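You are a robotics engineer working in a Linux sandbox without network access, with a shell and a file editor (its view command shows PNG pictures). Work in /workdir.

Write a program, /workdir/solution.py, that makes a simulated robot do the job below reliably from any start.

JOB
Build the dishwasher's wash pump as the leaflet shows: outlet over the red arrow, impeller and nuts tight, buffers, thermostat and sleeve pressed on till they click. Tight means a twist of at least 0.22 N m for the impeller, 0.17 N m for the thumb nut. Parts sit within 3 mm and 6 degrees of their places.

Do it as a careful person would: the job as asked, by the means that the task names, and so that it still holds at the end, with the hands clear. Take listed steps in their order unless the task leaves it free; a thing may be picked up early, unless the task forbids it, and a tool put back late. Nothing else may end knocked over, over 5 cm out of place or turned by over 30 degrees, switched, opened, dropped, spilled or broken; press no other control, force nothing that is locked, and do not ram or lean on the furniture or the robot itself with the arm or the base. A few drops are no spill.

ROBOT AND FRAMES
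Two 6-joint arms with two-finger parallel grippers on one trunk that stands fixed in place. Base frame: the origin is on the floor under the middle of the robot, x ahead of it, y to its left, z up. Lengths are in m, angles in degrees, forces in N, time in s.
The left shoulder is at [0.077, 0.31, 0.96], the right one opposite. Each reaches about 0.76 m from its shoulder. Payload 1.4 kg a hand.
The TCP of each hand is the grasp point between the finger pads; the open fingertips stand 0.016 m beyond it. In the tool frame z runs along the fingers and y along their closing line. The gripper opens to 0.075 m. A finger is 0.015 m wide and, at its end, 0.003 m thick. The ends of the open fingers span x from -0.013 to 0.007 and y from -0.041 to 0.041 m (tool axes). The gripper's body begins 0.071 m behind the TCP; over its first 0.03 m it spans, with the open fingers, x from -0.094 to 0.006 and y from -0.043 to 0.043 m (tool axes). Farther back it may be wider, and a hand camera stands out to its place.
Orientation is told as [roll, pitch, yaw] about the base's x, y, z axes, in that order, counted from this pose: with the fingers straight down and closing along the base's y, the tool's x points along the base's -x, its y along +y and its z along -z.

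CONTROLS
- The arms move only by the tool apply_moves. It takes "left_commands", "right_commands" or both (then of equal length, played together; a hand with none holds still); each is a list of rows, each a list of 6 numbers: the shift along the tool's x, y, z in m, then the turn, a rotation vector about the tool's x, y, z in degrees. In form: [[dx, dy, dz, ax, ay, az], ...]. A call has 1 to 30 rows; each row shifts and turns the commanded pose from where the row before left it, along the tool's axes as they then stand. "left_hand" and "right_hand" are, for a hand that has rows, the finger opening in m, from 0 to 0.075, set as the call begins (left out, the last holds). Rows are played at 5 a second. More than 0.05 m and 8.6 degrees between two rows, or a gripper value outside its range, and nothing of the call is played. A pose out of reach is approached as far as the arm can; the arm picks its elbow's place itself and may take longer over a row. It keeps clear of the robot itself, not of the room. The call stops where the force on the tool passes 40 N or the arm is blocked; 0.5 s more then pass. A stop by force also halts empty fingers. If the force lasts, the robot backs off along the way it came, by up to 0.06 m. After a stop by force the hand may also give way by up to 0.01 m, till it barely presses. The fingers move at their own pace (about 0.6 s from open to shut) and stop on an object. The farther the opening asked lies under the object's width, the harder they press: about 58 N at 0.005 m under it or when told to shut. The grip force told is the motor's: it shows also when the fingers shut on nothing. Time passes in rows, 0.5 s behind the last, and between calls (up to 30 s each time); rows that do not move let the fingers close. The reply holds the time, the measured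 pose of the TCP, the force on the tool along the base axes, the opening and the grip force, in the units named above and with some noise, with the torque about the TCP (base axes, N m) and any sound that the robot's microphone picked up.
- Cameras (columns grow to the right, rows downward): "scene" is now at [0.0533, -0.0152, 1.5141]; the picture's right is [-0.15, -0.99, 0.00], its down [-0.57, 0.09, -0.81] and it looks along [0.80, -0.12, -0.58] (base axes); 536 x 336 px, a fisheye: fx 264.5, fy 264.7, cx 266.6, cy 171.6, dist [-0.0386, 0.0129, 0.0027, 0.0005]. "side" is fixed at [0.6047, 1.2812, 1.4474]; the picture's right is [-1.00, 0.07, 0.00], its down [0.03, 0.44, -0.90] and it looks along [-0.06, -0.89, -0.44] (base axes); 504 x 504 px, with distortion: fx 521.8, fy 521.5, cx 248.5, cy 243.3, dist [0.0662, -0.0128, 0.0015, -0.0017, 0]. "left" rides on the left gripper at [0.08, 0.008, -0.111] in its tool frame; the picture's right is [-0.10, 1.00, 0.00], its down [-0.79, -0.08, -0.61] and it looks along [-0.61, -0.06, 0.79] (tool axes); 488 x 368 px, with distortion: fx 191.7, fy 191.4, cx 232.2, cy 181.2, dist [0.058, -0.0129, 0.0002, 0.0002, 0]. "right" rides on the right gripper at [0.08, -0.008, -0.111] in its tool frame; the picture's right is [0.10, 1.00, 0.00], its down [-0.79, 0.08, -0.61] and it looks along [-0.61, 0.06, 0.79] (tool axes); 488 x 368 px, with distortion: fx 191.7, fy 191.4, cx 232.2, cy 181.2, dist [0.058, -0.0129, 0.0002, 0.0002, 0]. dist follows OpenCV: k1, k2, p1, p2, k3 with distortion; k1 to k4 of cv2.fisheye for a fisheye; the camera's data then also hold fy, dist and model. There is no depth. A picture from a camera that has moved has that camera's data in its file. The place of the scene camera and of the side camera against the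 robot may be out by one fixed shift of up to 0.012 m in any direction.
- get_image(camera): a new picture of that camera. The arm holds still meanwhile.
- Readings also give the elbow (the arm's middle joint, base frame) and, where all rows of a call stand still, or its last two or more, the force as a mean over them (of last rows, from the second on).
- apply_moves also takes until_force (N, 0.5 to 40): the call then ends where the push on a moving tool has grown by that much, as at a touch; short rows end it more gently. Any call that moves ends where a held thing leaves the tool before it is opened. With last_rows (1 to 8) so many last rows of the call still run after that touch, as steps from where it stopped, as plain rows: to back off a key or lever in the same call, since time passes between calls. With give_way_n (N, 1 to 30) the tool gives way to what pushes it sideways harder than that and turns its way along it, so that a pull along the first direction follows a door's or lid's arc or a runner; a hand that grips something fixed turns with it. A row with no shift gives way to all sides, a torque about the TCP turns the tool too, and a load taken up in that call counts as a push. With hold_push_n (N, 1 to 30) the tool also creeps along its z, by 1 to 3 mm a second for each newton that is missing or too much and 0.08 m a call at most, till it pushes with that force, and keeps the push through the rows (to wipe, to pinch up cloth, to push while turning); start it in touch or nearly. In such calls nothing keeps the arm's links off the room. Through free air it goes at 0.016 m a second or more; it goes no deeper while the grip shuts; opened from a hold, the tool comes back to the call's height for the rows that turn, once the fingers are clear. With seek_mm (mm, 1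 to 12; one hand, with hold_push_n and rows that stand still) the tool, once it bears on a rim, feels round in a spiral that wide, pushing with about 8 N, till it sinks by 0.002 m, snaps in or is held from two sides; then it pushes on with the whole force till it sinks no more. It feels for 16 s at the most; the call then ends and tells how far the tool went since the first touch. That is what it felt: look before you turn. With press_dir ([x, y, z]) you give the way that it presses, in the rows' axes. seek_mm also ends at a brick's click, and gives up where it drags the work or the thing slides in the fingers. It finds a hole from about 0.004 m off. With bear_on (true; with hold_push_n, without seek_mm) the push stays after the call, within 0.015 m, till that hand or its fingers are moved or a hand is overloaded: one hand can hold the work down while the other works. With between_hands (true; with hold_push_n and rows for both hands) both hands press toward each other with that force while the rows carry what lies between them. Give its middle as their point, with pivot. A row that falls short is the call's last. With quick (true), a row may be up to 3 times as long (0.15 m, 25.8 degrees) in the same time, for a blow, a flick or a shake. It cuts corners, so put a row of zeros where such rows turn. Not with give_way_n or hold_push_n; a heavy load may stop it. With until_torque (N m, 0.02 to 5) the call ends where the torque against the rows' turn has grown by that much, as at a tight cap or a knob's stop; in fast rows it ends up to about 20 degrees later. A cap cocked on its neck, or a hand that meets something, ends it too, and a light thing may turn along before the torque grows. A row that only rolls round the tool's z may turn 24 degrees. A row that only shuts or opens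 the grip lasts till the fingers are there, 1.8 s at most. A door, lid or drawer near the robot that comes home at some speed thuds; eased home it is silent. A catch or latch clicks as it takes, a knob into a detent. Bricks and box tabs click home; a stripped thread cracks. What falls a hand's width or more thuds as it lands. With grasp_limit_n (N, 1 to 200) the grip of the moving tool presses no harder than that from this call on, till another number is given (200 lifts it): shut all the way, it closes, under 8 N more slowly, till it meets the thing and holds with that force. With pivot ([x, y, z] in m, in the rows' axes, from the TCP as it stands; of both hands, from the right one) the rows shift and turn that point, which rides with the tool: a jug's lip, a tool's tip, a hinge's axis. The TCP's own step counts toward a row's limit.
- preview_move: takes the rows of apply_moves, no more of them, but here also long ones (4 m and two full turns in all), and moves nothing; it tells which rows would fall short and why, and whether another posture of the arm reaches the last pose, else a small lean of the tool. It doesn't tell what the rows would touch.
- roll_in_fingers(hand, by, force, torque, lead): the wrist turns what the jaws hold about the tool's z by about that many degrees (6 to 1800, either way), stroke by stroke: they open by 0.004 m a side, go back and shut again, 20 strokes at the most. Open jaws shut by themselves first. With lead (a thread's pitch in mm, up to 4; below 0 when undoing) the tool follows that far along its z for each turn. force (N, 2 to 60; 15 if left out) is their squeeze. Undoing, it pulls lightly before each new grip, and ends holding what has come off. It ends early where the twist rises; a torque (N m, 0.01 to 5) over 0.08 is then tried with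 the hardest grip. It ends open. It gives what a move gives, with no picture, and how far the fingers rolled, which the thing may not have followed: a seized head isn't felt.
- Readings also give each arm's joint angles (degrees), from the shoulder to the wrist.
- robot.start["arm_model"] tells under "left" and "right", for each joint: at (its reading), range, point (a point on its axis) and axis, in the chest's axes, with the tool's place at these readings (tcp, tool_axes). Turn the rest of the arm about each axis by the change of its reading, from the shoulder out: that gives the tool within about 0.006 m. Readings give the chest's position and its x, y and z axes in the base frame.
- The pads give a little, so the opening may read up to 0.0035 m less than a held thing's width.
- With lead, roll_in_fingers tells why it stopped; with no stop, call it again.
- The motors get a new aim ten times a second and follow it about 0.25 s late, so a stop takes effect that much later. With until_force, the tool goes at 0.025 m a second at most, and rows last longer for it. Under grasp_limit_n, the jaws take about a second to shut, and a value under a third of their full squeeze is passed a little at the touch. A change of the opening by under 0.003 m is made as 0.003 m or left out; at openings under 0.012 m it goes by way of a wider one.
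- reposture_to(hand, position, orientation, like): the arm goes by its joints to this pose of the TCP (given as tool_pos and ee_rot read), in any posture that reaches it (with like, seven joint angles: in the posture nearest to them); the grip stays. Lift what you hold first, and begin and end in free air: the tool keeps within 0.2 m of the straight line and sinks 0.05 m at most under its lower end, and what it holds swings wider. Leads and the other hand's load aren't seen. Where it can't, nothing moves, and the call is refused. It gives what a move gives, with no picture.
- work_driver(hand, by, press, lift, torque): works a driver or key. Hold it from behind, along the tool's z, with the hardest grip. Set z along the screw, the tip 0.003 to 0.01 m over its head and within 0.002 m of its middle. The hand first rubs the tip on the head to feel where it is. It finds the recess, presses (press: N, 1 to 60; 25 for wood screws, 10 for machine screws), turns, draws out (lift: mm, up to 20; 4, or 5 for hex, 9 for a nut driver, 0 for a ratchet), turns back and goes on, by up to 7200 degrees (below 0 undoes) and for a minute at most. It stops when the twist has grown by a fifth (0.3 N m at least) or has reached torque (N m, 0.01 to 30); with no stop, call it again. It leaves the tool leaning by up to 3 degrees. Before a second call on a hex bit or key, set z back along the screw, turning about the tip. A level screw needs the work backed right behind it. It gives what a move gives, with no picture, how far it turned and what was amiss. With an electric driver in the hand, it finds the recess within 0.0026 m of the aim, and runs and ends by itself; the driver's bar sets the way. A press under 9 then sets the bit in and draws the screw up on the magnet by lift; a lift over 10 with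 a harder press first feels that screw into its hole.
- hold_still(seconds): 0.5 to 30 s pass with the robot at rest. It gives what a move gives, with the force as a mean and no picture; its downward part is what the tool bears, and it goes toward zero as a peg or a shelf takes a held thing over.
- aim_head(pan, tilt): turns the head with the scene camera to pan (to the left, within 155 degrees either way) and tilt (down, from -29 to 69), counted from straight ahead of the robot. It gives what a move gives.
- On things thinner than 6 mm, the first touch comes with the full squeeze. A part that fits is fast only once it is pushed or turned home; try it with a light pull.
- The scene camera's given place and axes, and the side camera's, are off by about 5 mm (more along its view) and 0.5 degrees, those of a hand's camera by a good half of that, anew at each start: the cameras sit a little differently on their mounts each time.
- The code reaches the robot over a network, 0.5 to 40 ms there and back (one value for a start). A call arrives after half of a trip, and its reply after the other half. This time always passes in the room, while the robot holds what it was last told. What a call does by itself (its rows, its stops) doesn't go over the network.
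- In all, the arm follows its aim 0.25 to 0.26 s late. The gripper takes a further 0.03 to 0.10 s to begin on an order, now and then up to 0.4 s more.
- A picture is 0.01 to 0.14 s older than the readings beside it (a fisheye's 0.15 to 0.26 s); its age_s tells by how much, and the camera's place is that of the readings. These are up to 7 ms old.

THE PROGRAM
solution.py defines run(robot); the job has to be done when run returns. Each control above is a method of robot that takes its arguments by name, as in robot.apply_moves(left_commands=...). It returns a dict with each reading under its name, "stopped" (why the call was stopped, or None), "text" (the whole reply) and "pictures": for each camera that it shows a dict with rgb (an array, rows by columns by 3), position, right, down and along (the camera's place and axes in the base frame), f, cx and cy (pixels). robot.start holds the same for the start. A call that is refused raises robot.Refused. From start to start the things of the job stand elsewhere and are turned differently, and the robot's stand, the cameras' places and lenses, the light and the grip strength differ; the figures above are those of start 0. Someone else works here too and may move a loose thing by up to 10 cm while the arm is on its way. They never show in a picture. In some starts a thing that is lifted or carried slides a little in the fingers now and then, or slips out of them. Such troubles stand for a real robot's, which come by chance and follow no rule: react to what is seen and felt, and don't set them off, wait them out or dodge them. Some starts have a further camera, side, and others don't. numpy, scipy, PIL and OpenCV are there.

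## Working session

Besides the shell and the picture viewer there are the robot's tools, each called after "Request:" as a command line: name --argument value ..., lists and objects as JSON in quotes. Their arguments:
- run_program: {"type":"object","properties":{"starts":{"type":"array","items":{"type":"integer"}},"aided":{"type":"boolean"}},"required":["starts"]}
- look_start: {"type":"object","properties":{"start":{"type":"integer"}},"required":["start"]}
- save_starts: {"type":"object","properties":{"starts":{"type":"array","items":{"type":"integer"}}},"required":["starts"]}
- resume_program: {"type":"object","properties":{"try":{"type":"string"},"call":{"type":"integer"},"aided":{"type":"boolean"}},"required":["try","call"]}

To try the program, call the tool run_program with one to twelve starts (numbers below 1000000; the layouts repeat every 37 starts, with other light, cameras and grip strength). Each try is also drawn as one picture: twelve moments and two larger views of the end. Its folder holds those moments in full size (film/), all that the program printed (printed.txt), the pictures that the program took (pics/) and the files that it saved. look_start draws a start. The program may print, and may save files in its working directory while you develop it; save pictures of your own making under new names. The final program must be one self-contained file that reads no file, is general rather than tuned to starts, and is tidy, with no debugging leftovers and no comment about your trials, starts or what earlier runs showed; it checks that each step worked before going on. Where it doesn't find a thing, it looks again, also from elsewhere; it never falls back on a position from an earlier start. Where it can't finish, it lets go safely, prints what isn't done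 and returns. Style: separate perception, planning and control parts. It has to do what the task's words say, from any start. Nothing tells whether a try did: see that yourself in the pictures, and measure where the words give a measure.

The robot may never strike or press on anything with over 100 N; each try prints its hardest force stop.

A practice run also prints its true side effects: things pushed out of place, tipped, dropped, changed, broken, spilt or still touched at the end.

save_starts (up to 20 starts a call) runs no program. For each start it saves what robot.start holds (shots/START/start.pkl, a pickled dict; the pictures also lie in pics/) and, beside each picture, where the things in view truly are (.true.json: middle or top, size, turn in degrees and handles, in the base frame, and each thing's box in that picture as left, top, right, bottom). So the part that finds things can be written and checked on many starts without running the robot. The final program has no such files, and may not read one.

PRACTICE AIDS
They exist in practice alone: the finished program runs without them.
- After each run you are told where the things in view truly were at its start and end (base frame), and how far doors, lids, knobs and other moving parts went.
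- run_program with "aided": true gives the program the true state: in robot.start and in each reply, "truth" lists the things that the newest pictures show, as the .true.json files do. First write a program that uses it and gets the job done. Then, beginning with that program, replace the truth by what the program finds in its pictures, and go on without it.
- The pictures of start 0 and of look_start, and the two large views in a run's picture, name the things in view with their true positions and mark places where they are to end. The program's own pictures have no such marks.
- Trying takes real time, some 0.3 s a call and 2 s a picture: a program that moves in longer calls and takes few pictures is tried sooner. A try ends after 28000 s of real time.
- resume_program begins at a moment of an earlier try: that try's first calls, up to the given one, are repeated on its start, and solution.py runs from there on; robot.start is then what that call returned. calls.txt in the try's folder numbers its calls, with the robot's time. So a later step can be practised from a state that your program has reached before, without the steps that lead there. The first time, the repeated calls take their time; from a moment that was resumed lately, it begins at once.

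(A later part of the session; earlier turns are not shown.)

```bash
cd /workdir; cat src/e_find.py; cat src/g_control.py
```

```text
def find_bench(world, view, cell=6.):
    """Places the bench, and the trays on it, by the two green patches that the head sees."""
    xs, ys = np.arange(0, 1000, cell), np.arange(-900, 900, cell)
    grid = np.stack(np.meshgrid(xs, ys, TABLE_HEIGHT + TRAY_FLOOR, indexing='ij'), -1)[:, :, 0]
    pixels = view.project(transform(inverse(world.pose(view.camera)), grid))
    red, green, blue = np.moveaxis(view.read(view.rgb, pixels), -1, 0)
    greenness = (green - np.maximum(red, blue)) / (green + 10)
    greenness = np.clip((greenness - .02) / .07, 0, 1) * view.contains(pixels)
    patch = np.stack(np.meshgrid(np.arange(-45, 46), np.arange(-85, 86), 0, indexing='ij'), -1)
    best, found = .2, None
    for turn in np.arange(-20, 21, 2) * DEG:
        points = patch[:, :, 0] @ rotation(Z * turn) * cell
        trays = sum(np.all(abs(points - middle)[..., :2] < TRAY_HALF, axis=-1)
                    for middle in TRAYS.values())
        score = cv2.filter2D(greenness.astype(np.float32), -1, (trays * 2. - 1) / trays.sum(),
                             borderType=cv2.BORDER_CONSTANT)
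        i, j = np.unravel_index(score.argmax(), score.shape)
        if score[i, j] > best:
            best, found = score[i, j], pose((xs[i], ys[j], TABLE_HEIGHT), rotation(Z * turn))
    if found is not None:
        world.put(world.bench, None, found, spread(12, 0, 0, 1.5))
        for tray in world.trays:
            world.put(tray, world.bench, pose(TRAYS[tray.name]), spread(4, .05, .02, .5))
        Fitter(world, view).fit(world.trays)
    return found is not None


def resting_ways(name):
    """Groups of poses in which a part may rest over a spot; those of a group differ by a turn."""
    shape = SHAPES[name]
    if name == 'thermostat':
        lying = pose(Z * shape.radius, rotation(Y * 90 * DEG)) @ pose(-Z * PAINT[name][0].height)
        return [[turned(Z * a * DEG) @ lying for a in range(0, 360, 20)], [pose(Z)]]
    if name == 'gasket':
        return [[pose(Z * GASKET_RAILS)], [pose()]]
    return [[turned(Z * a * DEG) for a in range(0, 360 // shape.folds if shape.folds else 1, 12)]]


class Finder(Fitter):
    """Finds things in one picture, and judges whether they are where they are believed to be."""

    RANGE = 480.

    def pixels_of(self, points):
        return self.view.project(transform(inverse(self.world.pose(self.view.camera)), points))

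    def colour_match(self, thing):
        """How well the picture has the thing's colours where they should show."""
        world, view, matches = self.world, self.view, []
        for patch in PAINT.get(thing.name, ()):
            points = transform(world.pose(thing), ring(patch.radius, patch.height))
            pixels = self.pixels_of(points)
            shown = view.contains(pixels) & ~self.hidden(points, world.place(view.camera), thing)
            if shown.sum() > 2:
                matches.append(view.read(view.likeness(patch), pixels[shown][None]).mean())
        return np.mean(matches) if matches else 1.

    def share_in_view(self, thing):
        world = self.world
        cloud = thing.shape.cloud[::len(thing.shape.cloud) // 60 + 1]
        points, eye = transform(world.pose(thing), cloud), world.place(self.view.camera)
        seen = transform(inverse(world.pose(self.view.camera)), points)
        return np.mean(self.view.contains(self.view.project(seen)) & (seen[:, 2] > .45 * norm(seen))
                       & (norm(seen) < self.RANGE) & ~self.hidden(points, eye, thing))

    def merit(self, thing):
        """Fits a thing with all that rides on it; how believable the result is, from 0 to 1."""
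        quality = self.fit(self.world.family(thing)).get(thing, 0)
        return quality * (.4 + .6 * self.colour_match(thing))

    def best_fit(self, thing, guesses, deviation):
        """Tries poses in the room for a thing; the best merit with its pose. Changes nothing."""
        world, before, results = self.world, self.world.snapshot(), [(0, None)]
        for guess in guesses:
            world.lay(thing, guess, deviation)
            merit = self.merit(thing) * min(1, self.share_in_view(thing) + .35)
            results.append((merit, world.pose(thing)))
            world.restore(before)
        return max(results, key=lambda result: result[0])

    def free_spots(self, cell=2.5):
        """Places on the bench and the trays that are in the picture and near enough."""
        world = self.world
        grid = np.stack(np.meshgrid(np.arange(TABLE_FRONT, LEAFLET_FOOT, cell),
                                    np.arange(-TABLE_SIDE, TABLE_SIDE, cell), 0), -1).reshape(-1, 3)
        spots = transform(world.pose(world.bench), grid)
        seen = transform(inverse(world.pose(self.view.camera)), spots)
        spots = spots[(norm(seen) < self.RANGE) & (seen[:, 2] > .45 * norm(seen))]
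        spots = spots[self.view.contains(self.pixels_of(spots))]
        for thing in world.found():
            if thing.name in PAINT and thing.parent is world.bench:
                spots = spots[norm((spots - world.place(thing))[:, :2]) > .8 * thing.shape.radius]
        spots[:, 2] = world.support_height(spots)
        return spots

    def likely_spots(self, name, rest, spots, count):
        """The spots where a part's colour and the edge of its rim show best."""
        view, patch = self.view, PAINT[name][0]
        likeness = cv2.dilate(view.likeness(patch), np.ones((2, 2), np.uint8))
        points = spots[:, None] + transform(rest, ring(patch.radius, patch.height))
        colour = np.zeros(0)
        for batch in np.array_split(points, len(points) // 30000 + 1):
            colour = np.r_[colour, view.read(likeness, self.pixels_of(batch)).mean(axis=1)]
        chosen = np.argsort(-colour)[:20000]
        chosen = chosen[colour[chosen] > .35]
        spots, score = spots[chosen], colour[chosen]
        if len(spots) and tilt_of(rest) < .1:
            tube = min(SHAPES[name].tubes, key=lambda t: abs(t.top - patch.height)
                       + 9 * (not t.inner <= patch.radius <= t.outer))
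            rim = self.pixels_of(spots[:, None] + transform(rest, ring(tube.outer, tube.top, 24)))
            along = np.roll(rim, 1, axis=1) - np.roll(rim, -1, axis=1)
            score = score * view.edge_score(rim, along[..., ::-1] * (1, -1), 1) / 24
        best = []
        while len(best) < count and len(spots) and score.max() > .17:
            best.append(spots[score.argmax()])
            apart = norm(spots - best[-1]) > 12
            spots, score = spots[apart], score[apart]
        return best

    def likely_turns(self, thing, poses):
        """Of poses that differ by a turn, the few that agree best with the picture."""
        world, before, scores = self.world, self.world.snapshot(), []
        for guess in poses if len(poses) > 2 else ():
            world.lay(thing, guess, np.zeros(6))
            lines = self.linearise(self.sample([thing]), world.state)
            scores.append(self.colour_match(thing) * sum(
                self.view.edge_score(pixels[None], normals, 2)[0] / len(pixels)
                for pixels, normals, *_ in lines))
        world.restore(before)
        return [poses[k] for k in np.argsort(scores)[-2 - len(poses) // 8:]] or poses

    def on_rim(self, thing, place):
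        """Could a part at this place be lying partly on a tray's rim?"""
        return abs(self.world.tray_margin(place) - 1.5) < thing.shape.radius + 1.5

    def candidates(self, thing, spots):
        for poses in resting_ways(thing.name):
            for spot in self.likely_spots(thing.name, poses[0], spots, 2 + 2 * PARTS.count(thing.name)):
                guesses = self.likely_turns(thing, [pose(spot) @ rest for rest in poses])
                deviation = spread(3, .3, .3, 8 * (len(poses) > 1))
                merit, there = self.best_fit(thing, guesses, deviation)
                if thing.shape.radius < 25 and self.on_rim(thing, spot):
                    tilted, other = self.best_fit(thing, [raised(g, 3) for g in guesses],
                                                  deviation + spread(1, 3, 15, 0))
                    if tilted > merit + .05:
                        merit, there, deviation = tilted - .05, other, deviation + spread(1, 3, 10, 0)
                if merit > SEEN:
                    yield merit, thing.name, there, deviation

    def find(self, things):
        """Looks for these lost parts; each place goes to the kind that explains it best."""
        world, spots = self.world, self.free_spots()
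        kinds = {thing.name: thing for thing in things}
        found = [c for thing in kinds.values() if len(spots) for c in self.candidates(thing, spots)]
        for merit, name, there, deviation in sorted(found, key=lambda c: -c[0]):
            thing = next((t for t in things if t.name == name and t.parent is None), None)
            if thing and not self.overlaps(SHAPES[name], there):
                before = world.snapshot()
                world.lay(thing, there, deviation)
                if self.merit(thing) * min(1, self.share_in_view(thing) + .35) < SEEN:
                    world.restore(before)

    def find_motor(self):
        """Looks for the motor all over the mat."""
        world = self.world
        guesses = [world.pose(world.bench) @ pose((x, y, 0))
                   for x in range(-120, 61, 30) for y in range(-60, 61, 30)]
        self.RANGE = np.inf
        merit, there = self.best_fit(world.motor, guesses, spread(12, .05, .02, 5))
        note('motor', merit, there[:3, 3] - world.place(world.bench))
        if merit > SEEN:
            world.lay(world.motor, there, spread(5, .05, .02, 2))
            self.fit(world.family(world.motor))
        return merit > SEEN

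    def overlaps(self, shape, there):
        world, middle = self.world, transform(there, shape.middle)
        local = transform(inverse(world.pose(world.motor)), middle)
        return (world.motor.parent is not None and np.all(abs(local[:2]) < BASE_HALF)) or any(
            norm((transform(world.pose(other), other.shape.middle) - middle)[:2])
            < .8 * (min(shape.radius, 46) + min(other.shape.radius, 46))
            for other in world.parts if other.parent is world.bench)

    def refit(self, thing, merit):
        """Lets a thing that may have been nudged or have slipped settle anew, if that fits better."""
        world, before = self.world, self.world.snapshot()
        if thing is world.motor or thing.parent is world.bench:
            world.loosen(thing, spread(7, .2, .1, 3 if thing.shape.radius > 40 else 12))
        else:
            world.loosen(thing, spread(3, 3, 5, 5))
        better = self.merit(thing)
        if better > max(merit + .08, SEEN):
            note('refit', thing.name, merit, better)
            return better
        world.restore(before)
        return merit

    def update(self, wanted=()):
        """Fits all things in view and looks for the parts that are not where they were.
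        Returns the merit of each thing that shows well enough to be judged."""
        world, camera = self.world, self.view.camera
        hand = camera.parent
        if isinstance(hand, Hand) and hand.opening > FULL_OPENING - .5:
            self.fit([hand.fingers])
        shown = [sample.thing for sample in self.sample(world.found())]
        doubts = {thing: world.doubt(thing, camera) for thing in shown}
        resting = [thing for thing in shown if not isinstance(thing.parent, Hand)]
        surest = min((doubts[thing] for thing in resting), default=0)
        anchors = [thing for thing in resting if doubts[thing] < 1.5 * surest + .7]
        quality = self.fit(anchors)
        for thing in sorted(set(shown) - set(anchors), key=doubts.get):
            quality.update(self.fit([thing]))
        merits = {}
        for thing in quality:
            if self.share_in_view(thing) > (.3 if thing in wanted else .7):
                merits[thing] = quality[thing] * (.4 + .6 * self.colour_match(thing))
                if thing in wanted or merits[thing] < SEEN and thing.parent is world.bench:
                    merits[thing] = self.refit(thing, merits[thing])
        for thing in world.parts:
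            if thing.parent is world.bench and thing in merits:
                thing.misses = thing.misses + 1 if merits[thing] < GONE else 0
                if thing.misses > (thing not in wanted):
                    note('lost', thing.name, merits[thing])
                    thing.parent, thing.misses = None, 0
                    self.find([thing])
        return merits


# =============================================================================================
# Control: joint moves that make up for friction and softness
# =============================================================================================

ROWS_PER_CALL = 30
FRICTION = np.array([.3, .8, .7, .5, .4, .4]) * DEG  # how far each joint trails its aim
STIFFNESS = np.array([1.25, 1.25, 1.25, .29, .29, .29]) / DEG  # N m per radian


class Arm:
    """One arm's readings and aims, as joint angles."""

    def __init__(self, side, reply):
        self.side = side
        self.q = self.aim = reported_joints(reply, side)
        self.trail = {-1: -FRICTION.copy(), 1: FRICTION.copy()}
        self.sense = np.zeros(6)

    def expected_trail(self, sense):
        return np.where(sense > 0, self.trail[1], self.trail[-1])

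    def aims_along(self, path):
        """Aims under which the joints follow a path; also which way each joint moved last."""
        aim, last, sense, aims = self.aim, self.q, np.zeros(6), []
        for q in path:
            moving = abs(q - last) > .03 * DEG
            sense = np.where(moving, np.sign(q - last), sense)
            last = np.where(moving, q, last)
            aim = np.where(sense != 0, last + self.expected_trail(sense), aim)
            aims.append(aim)
        return aims, sense

    def learn_trail(self, sense):
        """After a move through free air, how far the joints trail shows their friction."""
        surprise = np.clip(self.aim - self.q - self.expected_trail(sense), -.4 * DEG, .4 * DEG)
        for way, trail in self.trail.items():
            trail += surprise * np.where(sense == way, .7, .15) * (sense != 0)

    def lead_for(self, force, point):
        """How far the aims must lie ahead for the tool to push with a force at a point."""
        return jacobian(self.side, self.q, point)[:3].T @ force / 1000 / STIFFNESS

    def rows_to(self, aims):
        """Rows of apply_moves that lead through the aims."""
        rows, last = [], forward(self.side, self.aim)
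        for aim in aims:
            goal = forward(self.side, aim)
            gap = difference(goal, last)
            count = int(max(norm(gap[:3]) / 49.5, norm(gap[3:]) / (8.55 * DEG))) + 1
            for step in [between(last, goal, (k + 1) / count) for k in range(count)]:
                change = inverse(last) @ step
                rows.append(np.r_[change[:3, 3] / 1000, rotation_vector(change[:3, :3]) / DEG])
                last = step
            self.aim = aim
        return [row.tolist() for row in rows]


class Rig:
    """The robot's controls; every reply is passed on to the world's estimate."""

    def __init__(self, robot, world):
        self.robot, self.world = robot, world
        self.arms = {side: Arm(side, robot.start) for side in SIGN}
        self.reply, self.clicks = robot.start, 0
        self.take(robot.start)

    def take(self, reply):
        self.reply = reply
        self.clicks += 'click' in reply.get('text', '')
        for side, arm in self.arms.items():
            q = reported_joints(reply, side)
            arm.sense = np.where(abs(q - arm.q) > .15 * DEG, np.sign(q - arm.q), arm.sense)
            arm.q = q
            self.world.joints_moved(side, q, arm.sense, reply[side + '_grip_width'] * 1000)
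        return reply

    def play(self, aims, **options):
        """Plays aims for one arm or both."""
        rows = {side: self.arms[side].rows_to(aims[side]) for side in aims}
        length = max(map(len, rows.values()))
        for first in range(0, length, ROWS_PER_CALL):
            commands = {side + '_commands': (own + [[0.] * 6] * (length - len(own)))
                        [first:first + ROWS_PER_CALL] for side, own in rows.items()}
            reply = self.take(self.robot.apply_moves(**commands, **options))
            if reply['stopped'] or any('out of reach' in key for key in reply):
                note('cut', reply['stopped'], [(k, v) for k, v in reply.items() if 'reach' in k])
                for side in aims:
                    self.settle_aim(side)
                raise Trouble('a move was cut short: %s' % (reply['stopped'] or 'out of reach'))

    def glide(self, paths, free=True, opening=None):
        """Moves along joint paths; `free` says that nothing can be in the way."""
        plans = {side: self.arms[side].aims_along(path) for side, path in paths.items()}
        options = {} if opening is None else {side + '_hand': opening / 1000 for side in paths}
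        self.play({side: aims for side, (aims, _) in plans.items()}, **options)
        for side, (_, sense) in plans.items() if free else ():
            self.arms[side].learn_trail(sense)

    def settle_aim(self, side):
        """Makes the robot's own aim equal to the one kept here."""
        arm = self.arms[side]
        tool = forward(side, arm.q)
        angles = Rotation.from_matrix(tool[:3, :3] @ FINGERS_DOWN).as_euler('xyz', degrees=True)
        arm.aim = arm.q
        try:
            self.take(self.robot.reposture_to(hand=side, position=(tool[:3, 3] / 1000).tolist(),
                                              orientation=angles.tolist()))
        except self.robot.Refused:
            pass

    def grip(self, side, opening, squeeze=None):
        """Sets the fingers' opening and returns the one that they reach."""
        options = {side + '_hand': opening / 1000}
        if squeeze:
            options['grasp_limit_n'] = squeeze
        self.play({side: [self.arms[side].aim] * 2}, **options)
        return self.world.hands[side].opening

    def force(self, side):
        """The push on the tool, as a mean if the last rows stood still."""
        return np.array(self.reply.get(side + '_mean force', self.reply[side + '_ft_force']))

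    def picture(self, name):
        picture = self.robot.get_image(camera=name)['pictures'][name]
        camera = self.world.cameras[name]
        if name == 'scene':
            camera.local, self.world.known = reported_camera(picture), {}
        return View(picture, camera)
```

```bash
cd /workdir; cat src/f_plan.py
```

```text
# =============================================================================================
# Planning: grips, viewpoints and routes that the arms can reach without touching anything
# =============================================================================================

PINCH = np.array([2., 0, 16.5])  # the point between the fingertips that is set on a part's axis
# How a part is held: its width, the fingertips' height on it, the squeeze (N), and how far to
# the side of its axis the fingers close.
Hold = namedtuple('Hold', 'width tip squeeze aside', defaults=(0.,))
HOLDS = {
    'motor': Hold(7.7, 62, 50), 'buffer': Hold(22, 4, 40), 'capacitor': Hold(28, 34, 25),
    'slinger': Hold(15.4, 3, 15), 'seal plate': Hold(29.6, 5.3, 40), 'seal seat': Hold(20, 6.8, 25),
    'spring seal': Hold(23, 4, 20), 'impeller': Hold(52, 4, 25), 'gasket': Hold(4.5, -.8, 10, 43),
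    'heater tube': Hold(72, 17, 30), 'guide ring': Hold(70, 5, 20), 'housing': Hold(28.8, 55, 50),
    'nut': Hold(25, 5, 25), 'sleeve': Hold(34, 6, 10), 'thermostat': Hold(14, 19, 35),
    'clamp ring': Hold(44, 2.5, 15),
}
LEANS = np.array([15, 8, 22, 29, 36, 42]) * DEG
HEADINGS = np.arange(0, 360, 15) * DEG
LEAST_GAP, LEAST_MARGIN, TRAVEL_GAP, ARM_GAP = 2., 4., 14., 15.
HOVER = 45.  # height from which a hand comes straight down on its work
ROW_SHIFT, ROW_TURN = 46., 8.2 * DEG
NO_POINTS = np.empty((0, 3))
TRUNK = np.array([(-10, 0, z, 125) for z in range(700, 1200, 60)], float)

# Where a part is to go: its pose on a base, the heights above that at which it is threaded onto
# or into something, how far the hand must be free to turn it there, and the height from which
# it has to slide home by itself because the fingers find no room.
Seat = namedtuple('Seat', 'base local gates twist drop', defaults=((), 0., 0.))
Plan = namedtuple('Plan', 'score side grip seat')


def opening_for(name, gap):
    return min(HOLDS[name].width + 2 * gap, FULL_OPENING)


def grip_on(name, heading, lean, aside=0.):
    """A tool pose in the frame of an upright part."""
    tips = pose(Z * (HOLDS[name].tip + 4.5 * abs(np.sin(lean))), hand_axes(heading, lean))
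    return tips @ pose(Y * aside - PINCH)


def grips_on(name, there):
    """Tool poses in the frame of a part that rests at this pose. Grips under one key differ
    only by a turn that leaves the part looking the same."""
    hold, folds = HOLDS[name], SHAPES[name].folds
    if tilt_of(there) > 60 * DEG:
        middle = pose(transform(there, Z * hold.tip) - 5.2 * Z)
        for way, lean in itertools.product((1, -1), range(-30, 45, 10)):
            tips = middle @ pose(axes=hand_axes(bearing(way * there[:3, 2]), lean * DEG))
            yield (way, lean), inverse(there) @ raised(tips, 5 * abs(np.sin(lean * DEG))) @ pose(-PINCH)
        return
    for heading, lean, aside in itertools.product(HEADINGS, LEANS, {hold.aside, -hold.aside}):
        kind = round(heading / DEG) % (360 // folds) if folds else 0
        yield (kind, lean, aside), grip_on(name, heading, lean, aside)


def stations(length):
    """Shares of a way that is `length` rows long, with short steps at both ends."""
    result, left = [], length
    for stride in itertools.chain((.12, .45), itertools.repeat(.9)):
        if result and left < .03:
            break
        result.insert(0, left)
        left -= stride
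    return np.array([result[0] / 3] * bool(result[0] > .45) + result) / length


def rows_between(a, b):
    gap = difference(b, a)
    return max(norm(gap[:3]) / ROW_SHIFT, norm(gap[3:]) / ROW_TURN, 1e-6)


def arm_balls(side, q, opening):
    """Balls (x, y, z, radius) that enclose an arm."""
    tool, places, _ = chain(side, q)
    links = np.r_[np.linspace(places[1], places[2], 5), np.linspace(places[2], places[3], 7),
                  places[4:5]]
    hand = np.array([(-44, 0, -120, 42), (88, 0, -117, 30), (40, 0, -120, 24)] + [
        (x, way * y, z, r) for way in (1, -1) for x, y, z, r in (
            (-18, 30, -68, 34), (-68, 30, -64, 36), (-18, opening / 2 + 4, -28, 26),
            (-3, opening / 2, 4, 14))])
    return np.r_[np.c_[links, np.full(len(links), 44.)], np.c_[transform(tool, hand[:, :3]), hand[:, 3]]]


def gap_between(balls, others):
    return np.min(norm(balls[:, None, :3] - others[:, :3]) - balls[:, 3:] - others[:, 3])


class Obstacles:
    """The things on the bench as a cloud of points, with the table and the leaflet."""

    def __init__(self, world, ignore=()):
        self.world = world
        self.points = np.concatenate([NO_POINTS] + [
            transform(world.pose(thing), thing.shape.cloud) for thing in world.found()
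            if thing not in ignore and not isinstance(thing.parent, Hand)])

    def gap(self, tool, pieces, load=NO_POINTS, fingertips=0.):
        """The least distance to anything from hulls and a load's points that ride with the tool.
        The fingertips may come nearer to the table by the given length."""
        world, load = self.world, transform(tool, load)
        corners = np.concatenate([transform(tool @ inverse(shift), hull.corners)
                                  for hull, shift in pieces] + [load])
        above = corners[:, 2] - world.support_height(corners)
        above[norm(transform(inverse(tool), corners)[:, ::2] - PINCH[::2]) < 12] += fingertips
        x, y, z = transform(inverse(world.pose(world.bench)), corners).T
        leaflet = np.max([LEAFLET_FOOT + .15 * z - x, abs(y) - LEAFLET_SIDE, z - LEAFLET_TOP], axis=0)
        near = self.points[np.all((self.points > corners.min(axis=0) - 30)
                                  & (self.points < corners.max(axis=0) + 30), axis=1)]
        gap = min(above.min(), leaflet.min(), 30, cloud_gap(near, tool, pieces))
        if len(load) and len(near):
            gap = min(gap, cKDTree(near).query(load, distance_upper_bound=30)[0].min() - 2)
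        return gap


def cloud_gap(points, tool, pieces):
    local = transform(inverse(tool), points)
    return min(hull.distance(transform(shift, local)).min(initial=99) for hull, shift in pieces)


class Planner:
    """Chooses how to do each move; it moves nothing."""

    def __init__(self, world):
        self.world = world

    def body(self, side):
        """The hulls of a hand as it is now, and the points of what it holds."""
        hand = self.world.hands[side]
        load = [transform(thing.local, thing.shape.cloud[::3])
                for thing in self.world.things if thing.parent is hand]
        return gripper_pieces(hand.opening), np.concatenate([NO_POINTS] + load)

    def margin(self, side, tools):
        """How far the poses lie within the arm's reach and clear of the trunk."""
        least = np.inf
        for tool in tools:
            q, margin = self.world.joints_for(side, tool)
            least = min(least, margin)
            if least < LEAST_MARGIN:
                break
            least = min(least, gap_between(arm_balls(side, q, 50)[12:], TRUNK))
        return least

    def pose_score(self, side, name, grip, there, obstacles, rise, gap):
        """How good it is to hold a part that is at this pose; None if it can't be done."""
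        tool = there @ grip
        margin = self.margin(side, [tool, raised(tool, rise)])
        if margin < LEAST_MARGIN:
            return None
        pieces = gripper_pieces(opening_for(name, gap))
        room = min(obstacles.gap(raised(tool, 2.5), pieces, fingertips=8), obstacles.gap(raised(tool, 20), pieces),
                   cloud_gap(SHAPES[name].cloud, grip, pieces) + 4 * (name != 'motor'))
        if room < LEAST_GAP:
            return None
        return 3 * np.log(min(room, 10)) + 1.5 * np.log(min(margin, 25))

    def placing(self, side, name, grip, seat, obstacles):
        """The best of a seat's equivalent turns for a part held with this grip."""
        folds, best = SHAPES[name].folds, (None, None)
        if tilt_of(seat.local) > .1 or name == 'motor':
            turns = [0]
        elif folds and seat.base is not self.world.bench:
            turns = np.arange(folds) * 2 * np.pi / folds
        else:
            turns = HEADINGS
        above, rise = self.world.pose(seat.base), max(seat.gates, default=0) + 20 - seat.drop
        for turn in turns:
            local = seat.local @ turned(Z * turn)
            scores = []
            for twist in np.linspace(0, seat.twist, 1 + int(abs(seat.twist) / .5)):
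                there = raised(above @ local @ turned(Z * twist), seat.drop)
                scores.append(self.pose_score(side, name, grip, there, obstacles, rise, 3))
                if scores[-1] is None:
                    break
            if scores[-1] is not None:
                tool = above @ local @ grip
                score = min(scores) - .8 * abs(self.world.joints_for(side, tool)[0][4:]).sum()
                if best[0] is None or score > best[0]:
                    best = score, seat._replace(local=local)
        return best

    def transfer(self, thing, there, seat, sides=SIGN):
        """The best way for one hand to bring a part from this pose to a seat, or None."""
        obstacles, plans = Obstacles(self.world, [thing]), []
        for side in sides:
            picks = {}
            for key, grip in grips_on(thing.name, there):
                score = self.pose_score(side, thing.name, grip, there, obstacles, HOVER, 6)
                if score is not None:
                    score -= .8 * abs(self.world.joints_for(side, there @ grip)[0][4:]).sum()
                    score -= 7 * abs(tilt_of(-there @ grip) - LEANS[0])
                    if key not in picks or score > picks[key][0]:
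                        picks[key] = score, grip
            for score, grip in picks.values():
                there_score, chosen = self.placing(side, thing.name, grip, seat, obstacles)
                if chosen:
                    plans.append(Plan(score + there_score, side, grip, chosen))
        return max(plans, key=lambda plan: plan.score, default=None)

    def free_places(self, thing, towards):
        """Clear, level places on the bench for a part, those nearest to a point first."""
        world = self.world
        grid = np.stack(np.meshgrid(np.arange(TABLE_FRONT, LEAFLET_FOOT, 10.),
                                    np.arange(-450, 451, 10.), 0), -1).reshape(-1, 3)
        grid = grid[grid[:, 0] > TABLE_FRONT + thing.shape.radius + 12]
        spots, radius = transform(world.pose(world.bench), grid), thing.shape.radius
        spots[:, 2] = world.support_height(spots)
        others = Obstacles(world, [thing] + world.trays).points[:, :2]
        room = cKDTree(others).query(spots[:, :2])[0] - radius
        off_motor = np.max(abs(transform(inverse(world.pose(world.motor)), spots)[:, :2]) - BASE_HALF, axis=1)
        free = (room > 12) & (off_motor > radius + 12) & (abs(world.tray_margin(spots)) > radius + 14)
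        spots, cost = spots[free], (norm((spots - towards)[:, :2]) - 3 * np.minimum(room, 40))[free]
        while len(spots):
            best = spots[cost.argmin()]
            yield best
            apart = norm(spots - best) > 45
            spots, cost = spots[apart], cost[apart]

    def detour(self, thing, seat):
        """A move to a free place from which the part can go on to its seat, or None."""
        world, there = self.world, self.world.pose(thing)
        ways = resting_ways(thing.name)
        rests = ways[0][::3] if tilt_of(there) > 60 * DEG else ways[-1][:1]
        for towards in ((330, 0, 0), (380, 260, 0), (380, -260, 0)):
            for spot in itertools.islice(self.free_places(thing, towards), 4):
                for rest in rests:
                    local = inverse(world.pose(world.bench)) @ pose(spot) @ rest
                    if tilt_of(there) > 60 * DEG:
                        spin = np.arctan2(there[2, 1], there[2, 0]) - np.arctan2(local[2, 1], local[2, 0])
                        local = local @ turned(-Z * spin)
                    plan = self.transfer(thing, there, Seat(world.bench, local))
                    if plan and self.transfer(thing, world.pose(world.bench) @ plan.seat.local, seat):
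                        return plan
        return None

    def straight(self, side, start, goal, pace=1.):
        """Joint path along a straight line between two true tool poses."""
        solved = [self.world.joints_for(side, between(start, goal, share))
                  for share in stations(rows_between(start, goal) / pace)]
        if min(margin for _, margin in solved) < -6:
            raise Trouble('a pose is out of reach')
        return [q for q, _ in solved]

    def swing(self, side, start, goal):
        """Joint path on which all joints turn in step."""
        tools = [forward(side, q) for q in np.linspace(start, goal, 7)]
        length = 6 * max(rows_between(a, b) for a, b in zip(tools, tools[1:]))
        return [start + share * (goal - start) for share in stations(length)]

    def arms_gap(self, side, q):
        other = self.world.hands[OTHER[side]]
        return gap_between(arm_balls(side, q, self.world.hands[side].opening),
                           arm_balls(other.side, other.q, other.opening))

    def keep_apart(self, paths):
        """Do the arms stay clear of each other when they follow their paths together?"""
        if len(paths) < 2:
            return True
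        balls = [[arm_balls(side, q, FULL_OPENING) for q in path] for side, path in paths.items()]
        return all(gap_between(*(own[min(k, len(own) - 1)] for own in balls)) > ARM_GAP
                   for k in range(max(map(len, balls))))

    def above(self, side, tool, level):
        """The pose at a higher level over a tool pose, drawn in or out as the arm's reach asks."""
        inward = polar(1, bearing(shoulder(side) - tool[:3, 3]))
        lifted = raised(tool, max(level - tool[2, 3], 0))
        for shift in (0, 10, -10, 20, -20, 35, -35, 50, -50) if level > tool[2, 3] + HOVER else (0,):
            if self.world.joints_for(side, pose(inward * shift) @ lifted)[1] > -4 * (not shift):
                return pose(inward * shift) @ lifted
        return None

    def route(self, side, goal):
        """Joint path up, across and down to a tool pose, as low as is safe; None if none is."""
        world, hand = self.world, self.world.hands[side]
        start, body, obstacles = world.pose(hand), self.body(side), Obstacles(world)
        apart = min(ARM_GAP, self.arms_gap(side, hand.q) - 1)
        roomiest = LEAST_GAP + 2, None
        for level in min(start[2, 3], goal[2, 3]) + np.r_[0:301:25]:
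            ends = [self.above(side, end, level) for end in (start, goal)]
            if ends[0] is None or ends[1] is None:
                continue
            first, last = (world.joints_for(side, end)[0] for end in ends)
            across, room = np.linspace(first, last, int(2 * rows_between(*ends)) + 2), np.inf
            for q in across[np.argsort(np.arange(len(across)) * .618 % 1)][::-1]:
                room = min(room, obstacles.gap(world.tool_at(side, q), *body))
                if room <= roomiest[0]:
                    break
            else:
                up = self.straight(side, start, ends[0]) if ends[0][2, 3] > start[2, 3] else []
                down = self.straight(side, ends[1], goal) if ends[1][2, 3] > goal[2, 3] else []
                path = up + self.swing(side, first, last) + down
                if all(self.arms_gap(side, q) > apart for q in path):
                    roomiest = room, path
                    if room > TRAVEL_GAP:
                        break
        return roomiest[1]

    def aimed(self, side, target, distance, heading, lean, ahead=14 * DEG, aside=0., roll=0.):
        """The tool pose in which the hand's camera has the target at the given angles from z."""
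        axes = hand_axes(heading, lean) @ rotation(Z * roll)
        sight = axes @ rotation(X * aside) @ rotation(-Y * ahead) @ Z
        return pose(target - distance * sight - axes @ self.world.cameras[side].local[:3, 3], axes)

    def viewpoint(self, side, target, distance, turn=0.):
        """A pose from which a hand's camera looks at the target as steeply as it can."""
        obstacles, body = Obstacles(self.world), self.body(side)
        heading = .6 * bearing(target - shoulder(side)) + turn
        for farther, lean in itertools.product((0, 50, 100), np.arange(0, 65, 5) * DEG):
            tool = self.aimed(side, target, distance + farther, heading, lean)
            if self.margin(side, [tool]) > 8 and obstacles.gap(tool, *body) > 25:
                return tool
        return None

    def lookout(self, side, thing, tools):
        """A pose from which one hand watches what the other holds; `tools` are the poses that
        the other hand takes in its work, the most delicate one first."""
        world, worker = self.world, self.world.hands[OTHER[side]]
        joints = [world.joints_for(worker.side, tool)[0] for tool in tools]
        balls = np.concatenate([arm_balls(worker.side, q, worker.opening + 10) for q in joints])
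        there = tools[0] @ inverse(world.pose(worker)) @ world.pose(thing)
        target = there[:3, 3]
        own_sight = target - transform(tools[0], world.cameras[worker.side].local[:3, 3])
        radial, now = bearing(target - shoulder(side)), world.pose(world.hands[side])
        choices = [(now, 1.15)] + [
            (self.aimed(side, target, distance, radial + turn * DEG, lean * DEG, 8 * DEG,
                        aside * DEG, roll * DEG), 1.)
            for distance, turn, lean, (aside, roll) in itertools.product(
                (175, 210, 250, 310), range(-75, 76, 25), (25, 42, 58),
                ((0, 0), (30, 0), (-30, 0), (0, 60), (0, -60)))]
        ranked = []
        for tool, bonus in choices:
            q, margin = world.joints_for(side, tool)
            if margin > 6 and gap_between(arm_balls(side, q, FULL_OPENING), np.r_[balls, TRUNK[:1]]) > ARM_GAP + 8:
                sight = target - transform(tool, world.cameras[side].local[:3, 3])
                crossing = norm(np.cross(sight, own_sight)) / norm(sight) / norm(own_sight)
                ranked.append((bonus * crossing * 200 / norm(sight), tool))
        obstacles, pieces, best = Obstacles(world), gripper_pieces(FULL_OPENING), (.15, None)
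        for score, tool in sorted(ranked, key=lambda r: -r[0]):
            if score > best[0] and self.margin(side, [tool]) > 6 and obstacles.gap(tool, pieces) > 20:
                camera = tool @ world.cameras[side].local
                shown = self.share_shown(thing.shape, there, camera, [
                    (tools[0], gripper_pieces(worker.opening)), (tool, gripper_pieces(FULL_OPENING, False))])
                best = max(best, (score * shown, tool), key=lambda r: r[0])
        return best[1]

    @staticmethod
    def share_shown(shape, there, camera, grippers):
        """How much of a part's edges a camera would see past the grippers."""
        eye = transform(inverse(there), camera[:3, 3])
        points = shape.edges(eye, .02)[0]
        points = transform(there, points[~shape.hides(points, eye)])
        seen = transform(inverse(camera), points)
        shown = np.all(abs(seen[:, :2]) < seen[:, 2:] * (1.05, .82), axis=1)
        for tool, pieces in grippers:
            for hull, shift in pieces:
                local = shift @ inverse(tool)
                shown &= ~hull.hides(transform(local, points), transform(local, camera[:3, 3]), .8)
        return shown.mean()
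```

```bash
cd /workdir; cat src/h_moves.py src/i_skills.py src/dev.py
```

```text
# =============================================================================================
# Skills: moving the hands and looking
# =============================================================================================

JOINT_SETS = [list(joints) for count in range(1, 7) for joints in itertools.combinations(range(6), count)]
# Places over a tray (x, y in the bench's frame, for the left side), distances and turns to look from.
SURVEY = [(-85, 320, 330, 0), (55, 290, 260, -10), (-110, 420, 240, 15), (-130, 260, 230, -10),
          (40, 440, 260, 10), (-150, 80, 260, 0), (-30, 300, 210, 30), (60, 120, 280, 0)]


class Mover:
    """Moves of the hands, and the looks that keep the estimate up to date."""

    def __init__(self, robot):
        self.world = World(robot.start)
        self.rig, self.planner = Rig(robot, self.world), Planner(self.world)

    def tool(self, side):
        return self.world.pose(self.world.hands[side])

    def held(self, side):
        return next((t for t in self.world.things if t.parent is self.world.hands[side]), None)

    def look(self, side, *wanted, seek=False):
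        """Takes a picture with a hand's camera; with `seek`, also looks for the lost parts."""
        finder = Finder(self.world, self.rig.picture(side))
        merits = finder.update([thing for thing in wanted if thing.parent is not None])
        if seek:
            finder.find([part for part in self.world.parts if part.parent is None])
        return merits

    def slide(self, side, tool, pace=1., free=True, opening=None):
        path = self.planner.straight(side, self.tool(side), tool, pace)
        self.rig.glide({side: path}, free, opening)

    def lift(self, side, height, pace=1.):
        """Straight up, as far toward this height as the arm reaches."""
        for share in (1, .75, .5, .25):
            goal = raised(self.tool(side), height * share)
            if self.world.joints_for(side, goal)[1] > -4:
                return self.slide(side, goal, pace)

    def go(self, side, tool, opening=None):
        """Travels to a pose; the other arm makes way if it has to."""
        path = self.planner.route(side, tool)
        if path is None:
            self.park(OTHER[side])
            path = self.planner.route(side, tool)
        if path is None:
            raise Trouble('there is no free way for the %s arm' % side)
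        self.rig.glide({side: path}, opening=opening)

    def go_both(self, tools, opening=None):
        """Both arms travel, at the same time if their ways keep apart."""
        paths = {side: self.planner.route(side, tool) for side, tool in tools.items()}
        if None not in paths.values() and self.planner.keep_apart(paths):
            return self.rig.glide(paths, opening=opening)
        for side in sorted(tools, key=lambda side: paths[side] is None):
            self.go(side, tools[side], opening)

    @staticmethod
    def parking(side):
        return pose((250, 520 * SIGN[side], 990), hand_axes(35 * DEG * SIGN[side], 15 * DEG))

    def park(self, side):
        path = self.planner.route(side, self.parking(side))
        if path is None:
            raise Trouble('the %s arm cannot make way' % side)
        self.rig.glide({side: path})

    def creep(self, side, point, twist, radius=0., free=True):
        """A small move of a point that rides with the hand, by the joints that make it most
        exactly. The turn about the vertical counts as it shows at the given radius."""
        world, arm = self.world, self.rig.arms[side]
        base, true = world.arm_frame(side), arm.q + world.hands[side].bend(world.state, arm.q)
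        slope = np.kron(np.eye(2), base[:3, :3]) @ jacobian(side, true, transform(inverse(base), point))
        weights = np.array([1, 1, .4, 14, 14, radius + 3])
        slope, wanted = slope * weights[:, None], twist * weights
        options = []
        for joints in JOINT_SETS:
            step = np.zeros(6)
            step[joints] = np.linalg.solve(slope[:, joints].T @ slope[:, joints] + 20 * np.eye(len(joints)),
                                           slope[:, joints].T @ wanted)
            turning_back = step * (arm.aim - arm.q) < 0
            scatter = np.where(turning_back, (.2, .1, .1, .07, .07, .07), .03) * (step != 0) * DEG
            options.append((norm(slope @ step - wanted) ** 2 + norm(norm(slope.T) * scatter) ** 2, step))
        step, before = min(options, key=lambda option: option[0])[1], arm.q
        self.rig.glide({side: [arm.q + step * share for share in ((.7, 1) if twist[2] < -2 else (1,))]}, free)
        note('creep', twist[:3], 'dq', step / DEG, 'miss', (arm.q - before - step) / DEG, (slope @ (arm.q - before) - wanted)[:3] / weights[:3])

    def push(self, side, tool, force, point):
        """Aims at a pose and pushes beyond it with a force that acts at a point in the room."""
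        arm = self.rig.arms[side]
        q = self.world.joints_for(side, tool)[0]
        lead = arm.lead_for(force, transform(forward(side, arm.q) @ inverse(self.tool(side)), point))
        aim = q + lead + np.clip(lead + q - arm.q, arm.trail[-1], arm.trail[1])
        self.rig.play({side: [(arm.aim + aim) / 2, aim, aim, aim]})

    def find_bench(self):
        """Takes the arms out of the head's view and finds the trays and the motor."""
        world, rig = self.world, self.rig
        for side in SIGN:
            Fitter(world, View(rig.robot.start['pictures'][side], world.cameras[side])).fit(
                [world.hands[side].fingers])
            rig.settle_aim(side)
        rig.glide({side: self.planner.straight(side, self.tool(side), pose((0, 80 * sign, 10)) @ self.parking(side))
                   for side, sign in SIGN.items()})
        for pan, tilt in ((0, 62), (0, 50), (25, 55), (-25, 55)):
            rig.take(rig.robot.aim_head(pan=pan, tilt=tilt))
            rig.take(rig.robot.hold_still(seconds=.5))
            view = rig.picture('scene')
            if find_bench(world, view) and Finder(world, view).find_motor():
                return
        raise Trouble('the bench with the motor is not in sight')

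    def survey(self, enough):
        """Looks over the bench from one place after another till `enough` says so."""
        world = self.world
        for x, y, distance, turn in SURVEY:
            tools = {side: self.planner.viewpoint(
                side, transform(world.pose(world.bench), (x, y * sign, 0)), distance, turn * sign * DEG)
                for side, sign in SIGN.items()}
            tools = {side: tool for side, tool in tools.items() if tool is not None}
            for group in [tools] if y > 200 else [{side: tool} for side, tool in tools.items()]:
                if group and not enough():
                    self.go_both(group, FULL_OPENING)
                    for side in group:
                        self.look(side, seek=True)
                    note('survey missing', [p.name for p in world.parts if p.parent is None])

    def inspect(self, side, thing, distance=230., turn=0.):
        """Takes a look at a thing from near by; its merit there."""
        middle = transform(self.world.pose(thing), thing.shape.middle)
        tool = self.planner.viewpoint(side, middle, distance, turn)
        if tool is None:
            return 0
        self.go(side, tool)
        return self.look(side, thing).get(thing, 0)


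# =============================================================================================
# Skills: taking, threading, pressing and screwing
# =============================================================================================

LEADING = {'housing': 41.}  # height on a part of the holes that are threaded, if not at its foot
SEARCH = [np.zeros(3)] * 2 + [polar(.45 + .08 * k, 2.4 * k) for k in range(12)]


class Fitter2(Mover):
    """What the hands do with the parts."""

    def pick(self, side, thing, grip):
        """Takes hold of a thing that rests somewhere. False if it turns out to lie elsewhere."""
        world, hold, planned = self.world, HOLDS[thing.name], self.world.pose(thing)

        def goal():
            return world.pose(thing) @ grip

        def in_place():
            merit = self.look(side, thing).get(thing, 0)
            moved = difference(world.pose(thing), planned) if thing.parent else np.full(6, np.inf)
            return merit > GONE and norm(moved[:3]) < 12 and norm(moved[3:]) < 15 * DEG

        top = transform(planned, thing.shape.cloud)[:, 2].max()
        clear = np.clip(top + 5 - transform(goal(), PINCH)[2], 9, HOVER - 5)
        self.go(side, raised(goal(), HOVER), opening_for(thing.name, 6))
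        if not in_place():
            return False
        self.slide(side, raised(goal(), clear))
        if not in_place():
            return False
        leeway = min(1., (FULL_OPENING - hold.width) / 6)
        for _ in range(4):
            twist = difference(raised(goal(), clear) @ pose(PINCH), self.tool(side) @ pose(PINCH))
            if norm(twist[:2]) < leeway:
                break
            self.creep(side, transform(self.tool(side), PINCH), twist * (1, 1, 0, 1, 1, 0))
            if leeway < 1:
                self.look(side, thing)
        drop = self.tool(side)[2, 3] - goal()[2, 3]
        self.slide(side, raised(self.tool(side), -drop), .5, free=False)
        twist = difference(goal() @ pose(PINCH), self.tool(side) @ pose(PINCH))
        note('at grip', thing.name, twist[:3], twist[3:] / DEG)
        if twist[2] < -3:
            self.lift(side, HOVER)
            raise Trouble('the fingers came down on something')
        if norm(twist[:3] * (.6, .6, 1)) > 1:
            self.creep(side, transform(self.tool(side), PINCH), twist * (1, 1, 1, 0, 0, 0), free=False)
        self.take_hold(side, thing)
        return True

    def take_hold(self, side, thing):
        """Shuts the fingers on a thing, which centres it between them."""
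        world, hand, hold = self.world, self.world.hands[side], HOLDS[thing.name]
        width = self.rig.grip(side, 0, hold.squeeze)
        note('gripped', thing.name, width, self.rig.reply[side + '_finger_force'])
        if not max(hold.width - 7, 1) < width < hold.width + 3:
            self.rig.grip(side, opening_for(thing.name, 6))
            self.lift(side, HOVER)
            raise Trouble('the fingers did not close on the %s' % thing.name)
        hand.width = width
        world.attach(thing, hand)
        world.loosen(thing, np.r_[.4, 2, .2, np.array([2, .5, 2]) * DEG])
        axis = thing.local[:3, 2]
        level = rotation(np.cross(axis, axis * (1, 0, 1)))
        aside = hold.aside * np.sign(thing.local[1, 3])
        goal = pose(thing.local[:3, 3] * (1, 0, 1) + Y * aside, level @ thing.local[:3, :3])
        world.constrain(thing, hand, goal, [1, 3 if abs(axis[2]) > abs(axis[0]) else 5],
                        np.array([.2 + .02 * hold.aside, (.5 + .05 * hold.aside) * DEG]))

    def check_hold(self, side, thing):
        if self.world.hands[side].opening < self.world.hands[side].width - 2:
            thing.parent = None
            raise Trouble('the %s slipped out of the fingers' % thing.name)

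    def let_go(self, side, thing, seat, deviation):
        """Opens the fingers and leaves the thing on its seat."""
        world = self.world
        self.rig.grip(side, min(world.hands[side].opening + 9, FULL_OPENING))
        world.attach(thing, seat.base)
        world.loosen(thing, spread(.6, 4, 3, 1))
        world.constrain(thing, seat.base, seat.local, [2, 3, 4], deviation[2:5])

    def offset(self, thing, seat, height=0.):
        """The twist that would bring a held thing to this height over its seat, and where."""
        lead = pose(Z * LEADING.get(thing.name, 0))
        here = self.world.pose(thing) @ lead
        twist = difference(raised(self.world.pose(seat.base) @ seat.local, height) @ lead, here)
        twist[5] *= bool(thing.shape.folds)
        return twist, here[:3, 3]

    def height(self, thing, seat):
        return -self.offset(thing, seat)[0][2]

    def tool_over(self, thing, seat, height):
        """The pose of the hand that holds a thing at this height over its seat."""
        return raised(self.world.pose(seat.base) @ seat.local, height) @ inverse(thing.local)

    def bring(self, side, thing, seat):
        """Carries a held thing over its seat, with the other hand's camera placed to watch.
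        Returns the cameras that see it there."""
        heights = [seat.gates[0] + 3, 0, seat.gates[0] + HOVER]
        tools = [self.tool_over(thing, seat, height) for height in heights]
        turn = self.world.pose(seat.base) @ seat.local
        tools += [turn @ turned(Z * share * seat.twist) @ inverse(thing.local) for share in (.5, 1)]
        lookout = self.planner.lookout(OTHER[side], thing, tools)
        goals = {side: self.tool_over(thing, seat, seat.gates[0] + 20)}
        if lookout is None or rows_between(lookout, self.tool(OTHER[side])) > .01:
            goals[OTHER[side]] = self.parking(OTHER[side]) if lookout is None else lookout
        self.go_both(goals)
        self.check_hold(side, thing)
        cameras = [side] + [OTHER[side]] * (lookout is not None)
        for camera in cameras:
            self.look(camera, thing, self.world.motor)
        return cameras

    def align(self, side, thing, seat, cameras, bias=0 * X, leeway=.3):
        """Brings a held thing exactly over its seat, at the height that it has."""
        radius = 56. * bool(thing.shape.folds)
        for round_ in range(4):
            for camera in cameras[::-1] if round_ == 0 else cameras[:1]:
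                self.look(camera, thing)
            moved = 0
            for _ in range(4):
                twist, point = self.offset(thing, seat)
                twist[:3] = twist[:3] * (1, 1, 0) + bias
                miss = np.hypot(norm(twist[:2]), radius * twist[5])
                note('align', miss, twist[:2], twist[3:] / DEG, 'h', self.height(thing, seat), 'doubt', self.world.doubt(thing, seat.base))
                if miss < leeway:
                    break
                self.creep(side, point, twist, radius)
                moved += miss
            if moved < 2.5 * leeway:
                return

    def lower(self, side, thing, seat, height, free=False):
        """Moves a held thing down toward a height over its seat, in steps so short that the soft
        arm presses only lightly on what stops it. True if it got there."""
        while self.height(thing, seat) > height + 1.5:
            goal = height if free else max(height, self.height(thing, seat) - 16)
            self.slide(side, self.tool_over(thing, seat, goal), .5, free)
            note('lowered', goal, self.offset(thing, seat)[0][:3], self.rig.reply[side + '_ft_force'])
            if goal == height or self.height(thing, seat) > goal + 5:
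                break
        return self.height(thing, seat) < height + 2.5

    def thread(self, side, thing, seat, gate, cameras, depth=4.5, first=True):
        """Gets a held thing onto or into what begins at this height over its seat."""
        for bias in SEARCH:
            self.lower(side, thing, seat, gate + 3, first)
            self.align(side, thing, seat, cameras, bias)
            twist, point = self.offset(thing, seat, gate - depth)
            self.creep(side, point, twist * (0, 0, 1, 0, 0, 0), free=False)
            self.check_hold(side, thing)
            note('threaded?', gate, self.height(thing, seat) - gate, self.offset(thing, seat)[0][:2], self.rig.reply[side + '_ft_force'])
            if self.height(thing, seat) < gate - depth / 2:
                return
            self.slide(side, raised(self.tool(side), 8), .5)
            self.world.loosen(thing, spread(.2, .2, .4, .2))
        raise Trouble('the %s does not go on' % thing.name)

    def press(self, side, thing, seat, most):
        """Pushes a held thing down harder and harder till it clicks. True if it did."""
        clicks = self.rig.clicks
        for force in np.arange(4, most + 1, 4.):
            height = max(self.height(thing, seat) - 3, -3)
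            self.push(side, self.tool_over(thing, seat, height), -Z * force, self.world.place(thing))
            note('press', force, self.rig.force(side), self.offset(thing, seat)[0][:3], self.offset(thing, seat)[0][3:] / DEG)
            if self.rig.clicks > clicks:
                break
        self.push(side, self.tool_over(thing, seat, self.height(thing, seat)), -Z, self.world.place(thing))
        note('eased', self.rig.force(side), self.offset(thing, seat)[0][:3])
        return self.rig.clicks > clicks

    def drag(self, side, place):
        """Slides the held motor over the mat to a place, pulling as hard as that takes, and
        upward as well to ease its friction."""
        world, start = self.world, self.tool(side)
        way = (place - world.place(world.motor)) * (1, 1, 0)
        along, pull = way / norm(way), 7.
        for _ in range(40):
            done = (self.tool(side) - start)[:3, 3] @ along
            if done > norm(way) - 4 or pull > 17:
                break
            ahead = min(done + 10, norm(way))
            self.push(side, pose(along * ahead) @ start, (along + .7 * Z) * pull, transform(self.tool(side), PINCH))
            gained = (self.tool(side) - start)[:3, 3] @ along - done
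            pull += np.clip(.2 * (ahead - done - gained), -2, 1.5)
            note('drag', done, pull, self.rig.force(side), difference(self.tool(side), start)[:3], difference(self.tool(side), start)[3:] / DEG)
        done = (self.tool(side) - start)[:3, 3] @ along
        self.push(side, pose(along * done) @ start, 0 * X, self.tool(side)[:3, 3])


import pickle,time,os,traceback
np.set_printoptions(precision=2,suppress=True,linewidth=220)
DEV={'robot':None,'notes':None}
class Rec:
    def __init__(s,robot):
        s.robot=robot;s.start=robot.start;s.Refused=robot.Refused;s.f=open('log.pkl','wb');s.n=0;s.t=time.time();s.clock=robot.start.get('clock',0)
        pickle.dump(('start',{},robot.start),s.f);DEV.update(robot=s,notes=open('notes.txt','w'),looks=open('looks.pkl','wb'))
    def __getattr__(s,name):
        def call(**kw):
            r=getattr(s.robot,name)(**kw);s.n+=1;pickle.dump((name,kw,r),s.f);s.f.flush();s.clock=r.get('clock',s.clock)
            for k,v in r.items():
                if 'sound' in k or 'heard' in k or 'micro' in k or 'leaves' in k or 'slip' in k: note('SOUND',k,v)
            return r
        return call
def fmt(x):
    if isinstance(x,(float,np.floating)): return f'{x:.2f}'
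    if isinstance(x,dict): return '{'+' '.join(f'{getattr(k,"name",k)}:{fmt(v)}' for k,v in x.items())+'}'
    return str(x)
def note(*a):
    if DEV['notes']: DEV['notes'].write(f"{DEV['robot'].n:4d} {DEV['robot'].clock:6.1f} "+' '.join(map(fmt,a))+'\n');DEV['notes'].flush()
def all_nodes(w): return [w.bench,*w.hands.values(),*w.cameras.values(),*w.things,w.floor]
def dump_world(w,kind=np.float64):
    N=all_nodes(w);ix=lambda n:None if n is None else N.index(n)
    return dict(state=w.state.copy(),cov=w.covariance.astype(kind),nodes=[(ix(n.parent),n.local,n.misses) if isinstance(n,Node) else (n.q,n.sense,n.opening) for n in N[:-1]])
def load_world(w,d):
    N=all_nodes(w);w.state=d['state'].copy();w.covariance=d['cov'].astype(float);w.known={}
    for n,x in zip(N,d['nodes']):
        if isinstance(n,Node): n.parent,n.local,n.misses=None if x[0] is None else N[x[0]],x[1],x[2]
        else: n.q,n.sense,n.opening=x
_update=Finder.update
def _logged(self,wanted=()):
    if not DEV['notes']: return _update(self,wanted)
    w=self.world;a=dump_world(w,np.float32);m=_update(self,wanted);b=dump_world(w);b['cov']=None
    pickle.dump((DEV['robot'].n,self.view.camera.name,[w.things.index(t) for t in wanted],a,b),DEV['looks']);DEV['looks'].flush()
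    note('look',self.view.camera.name,{t:m.get(t,-1.) for t in wanted});return m
Finder.update=_logged
```

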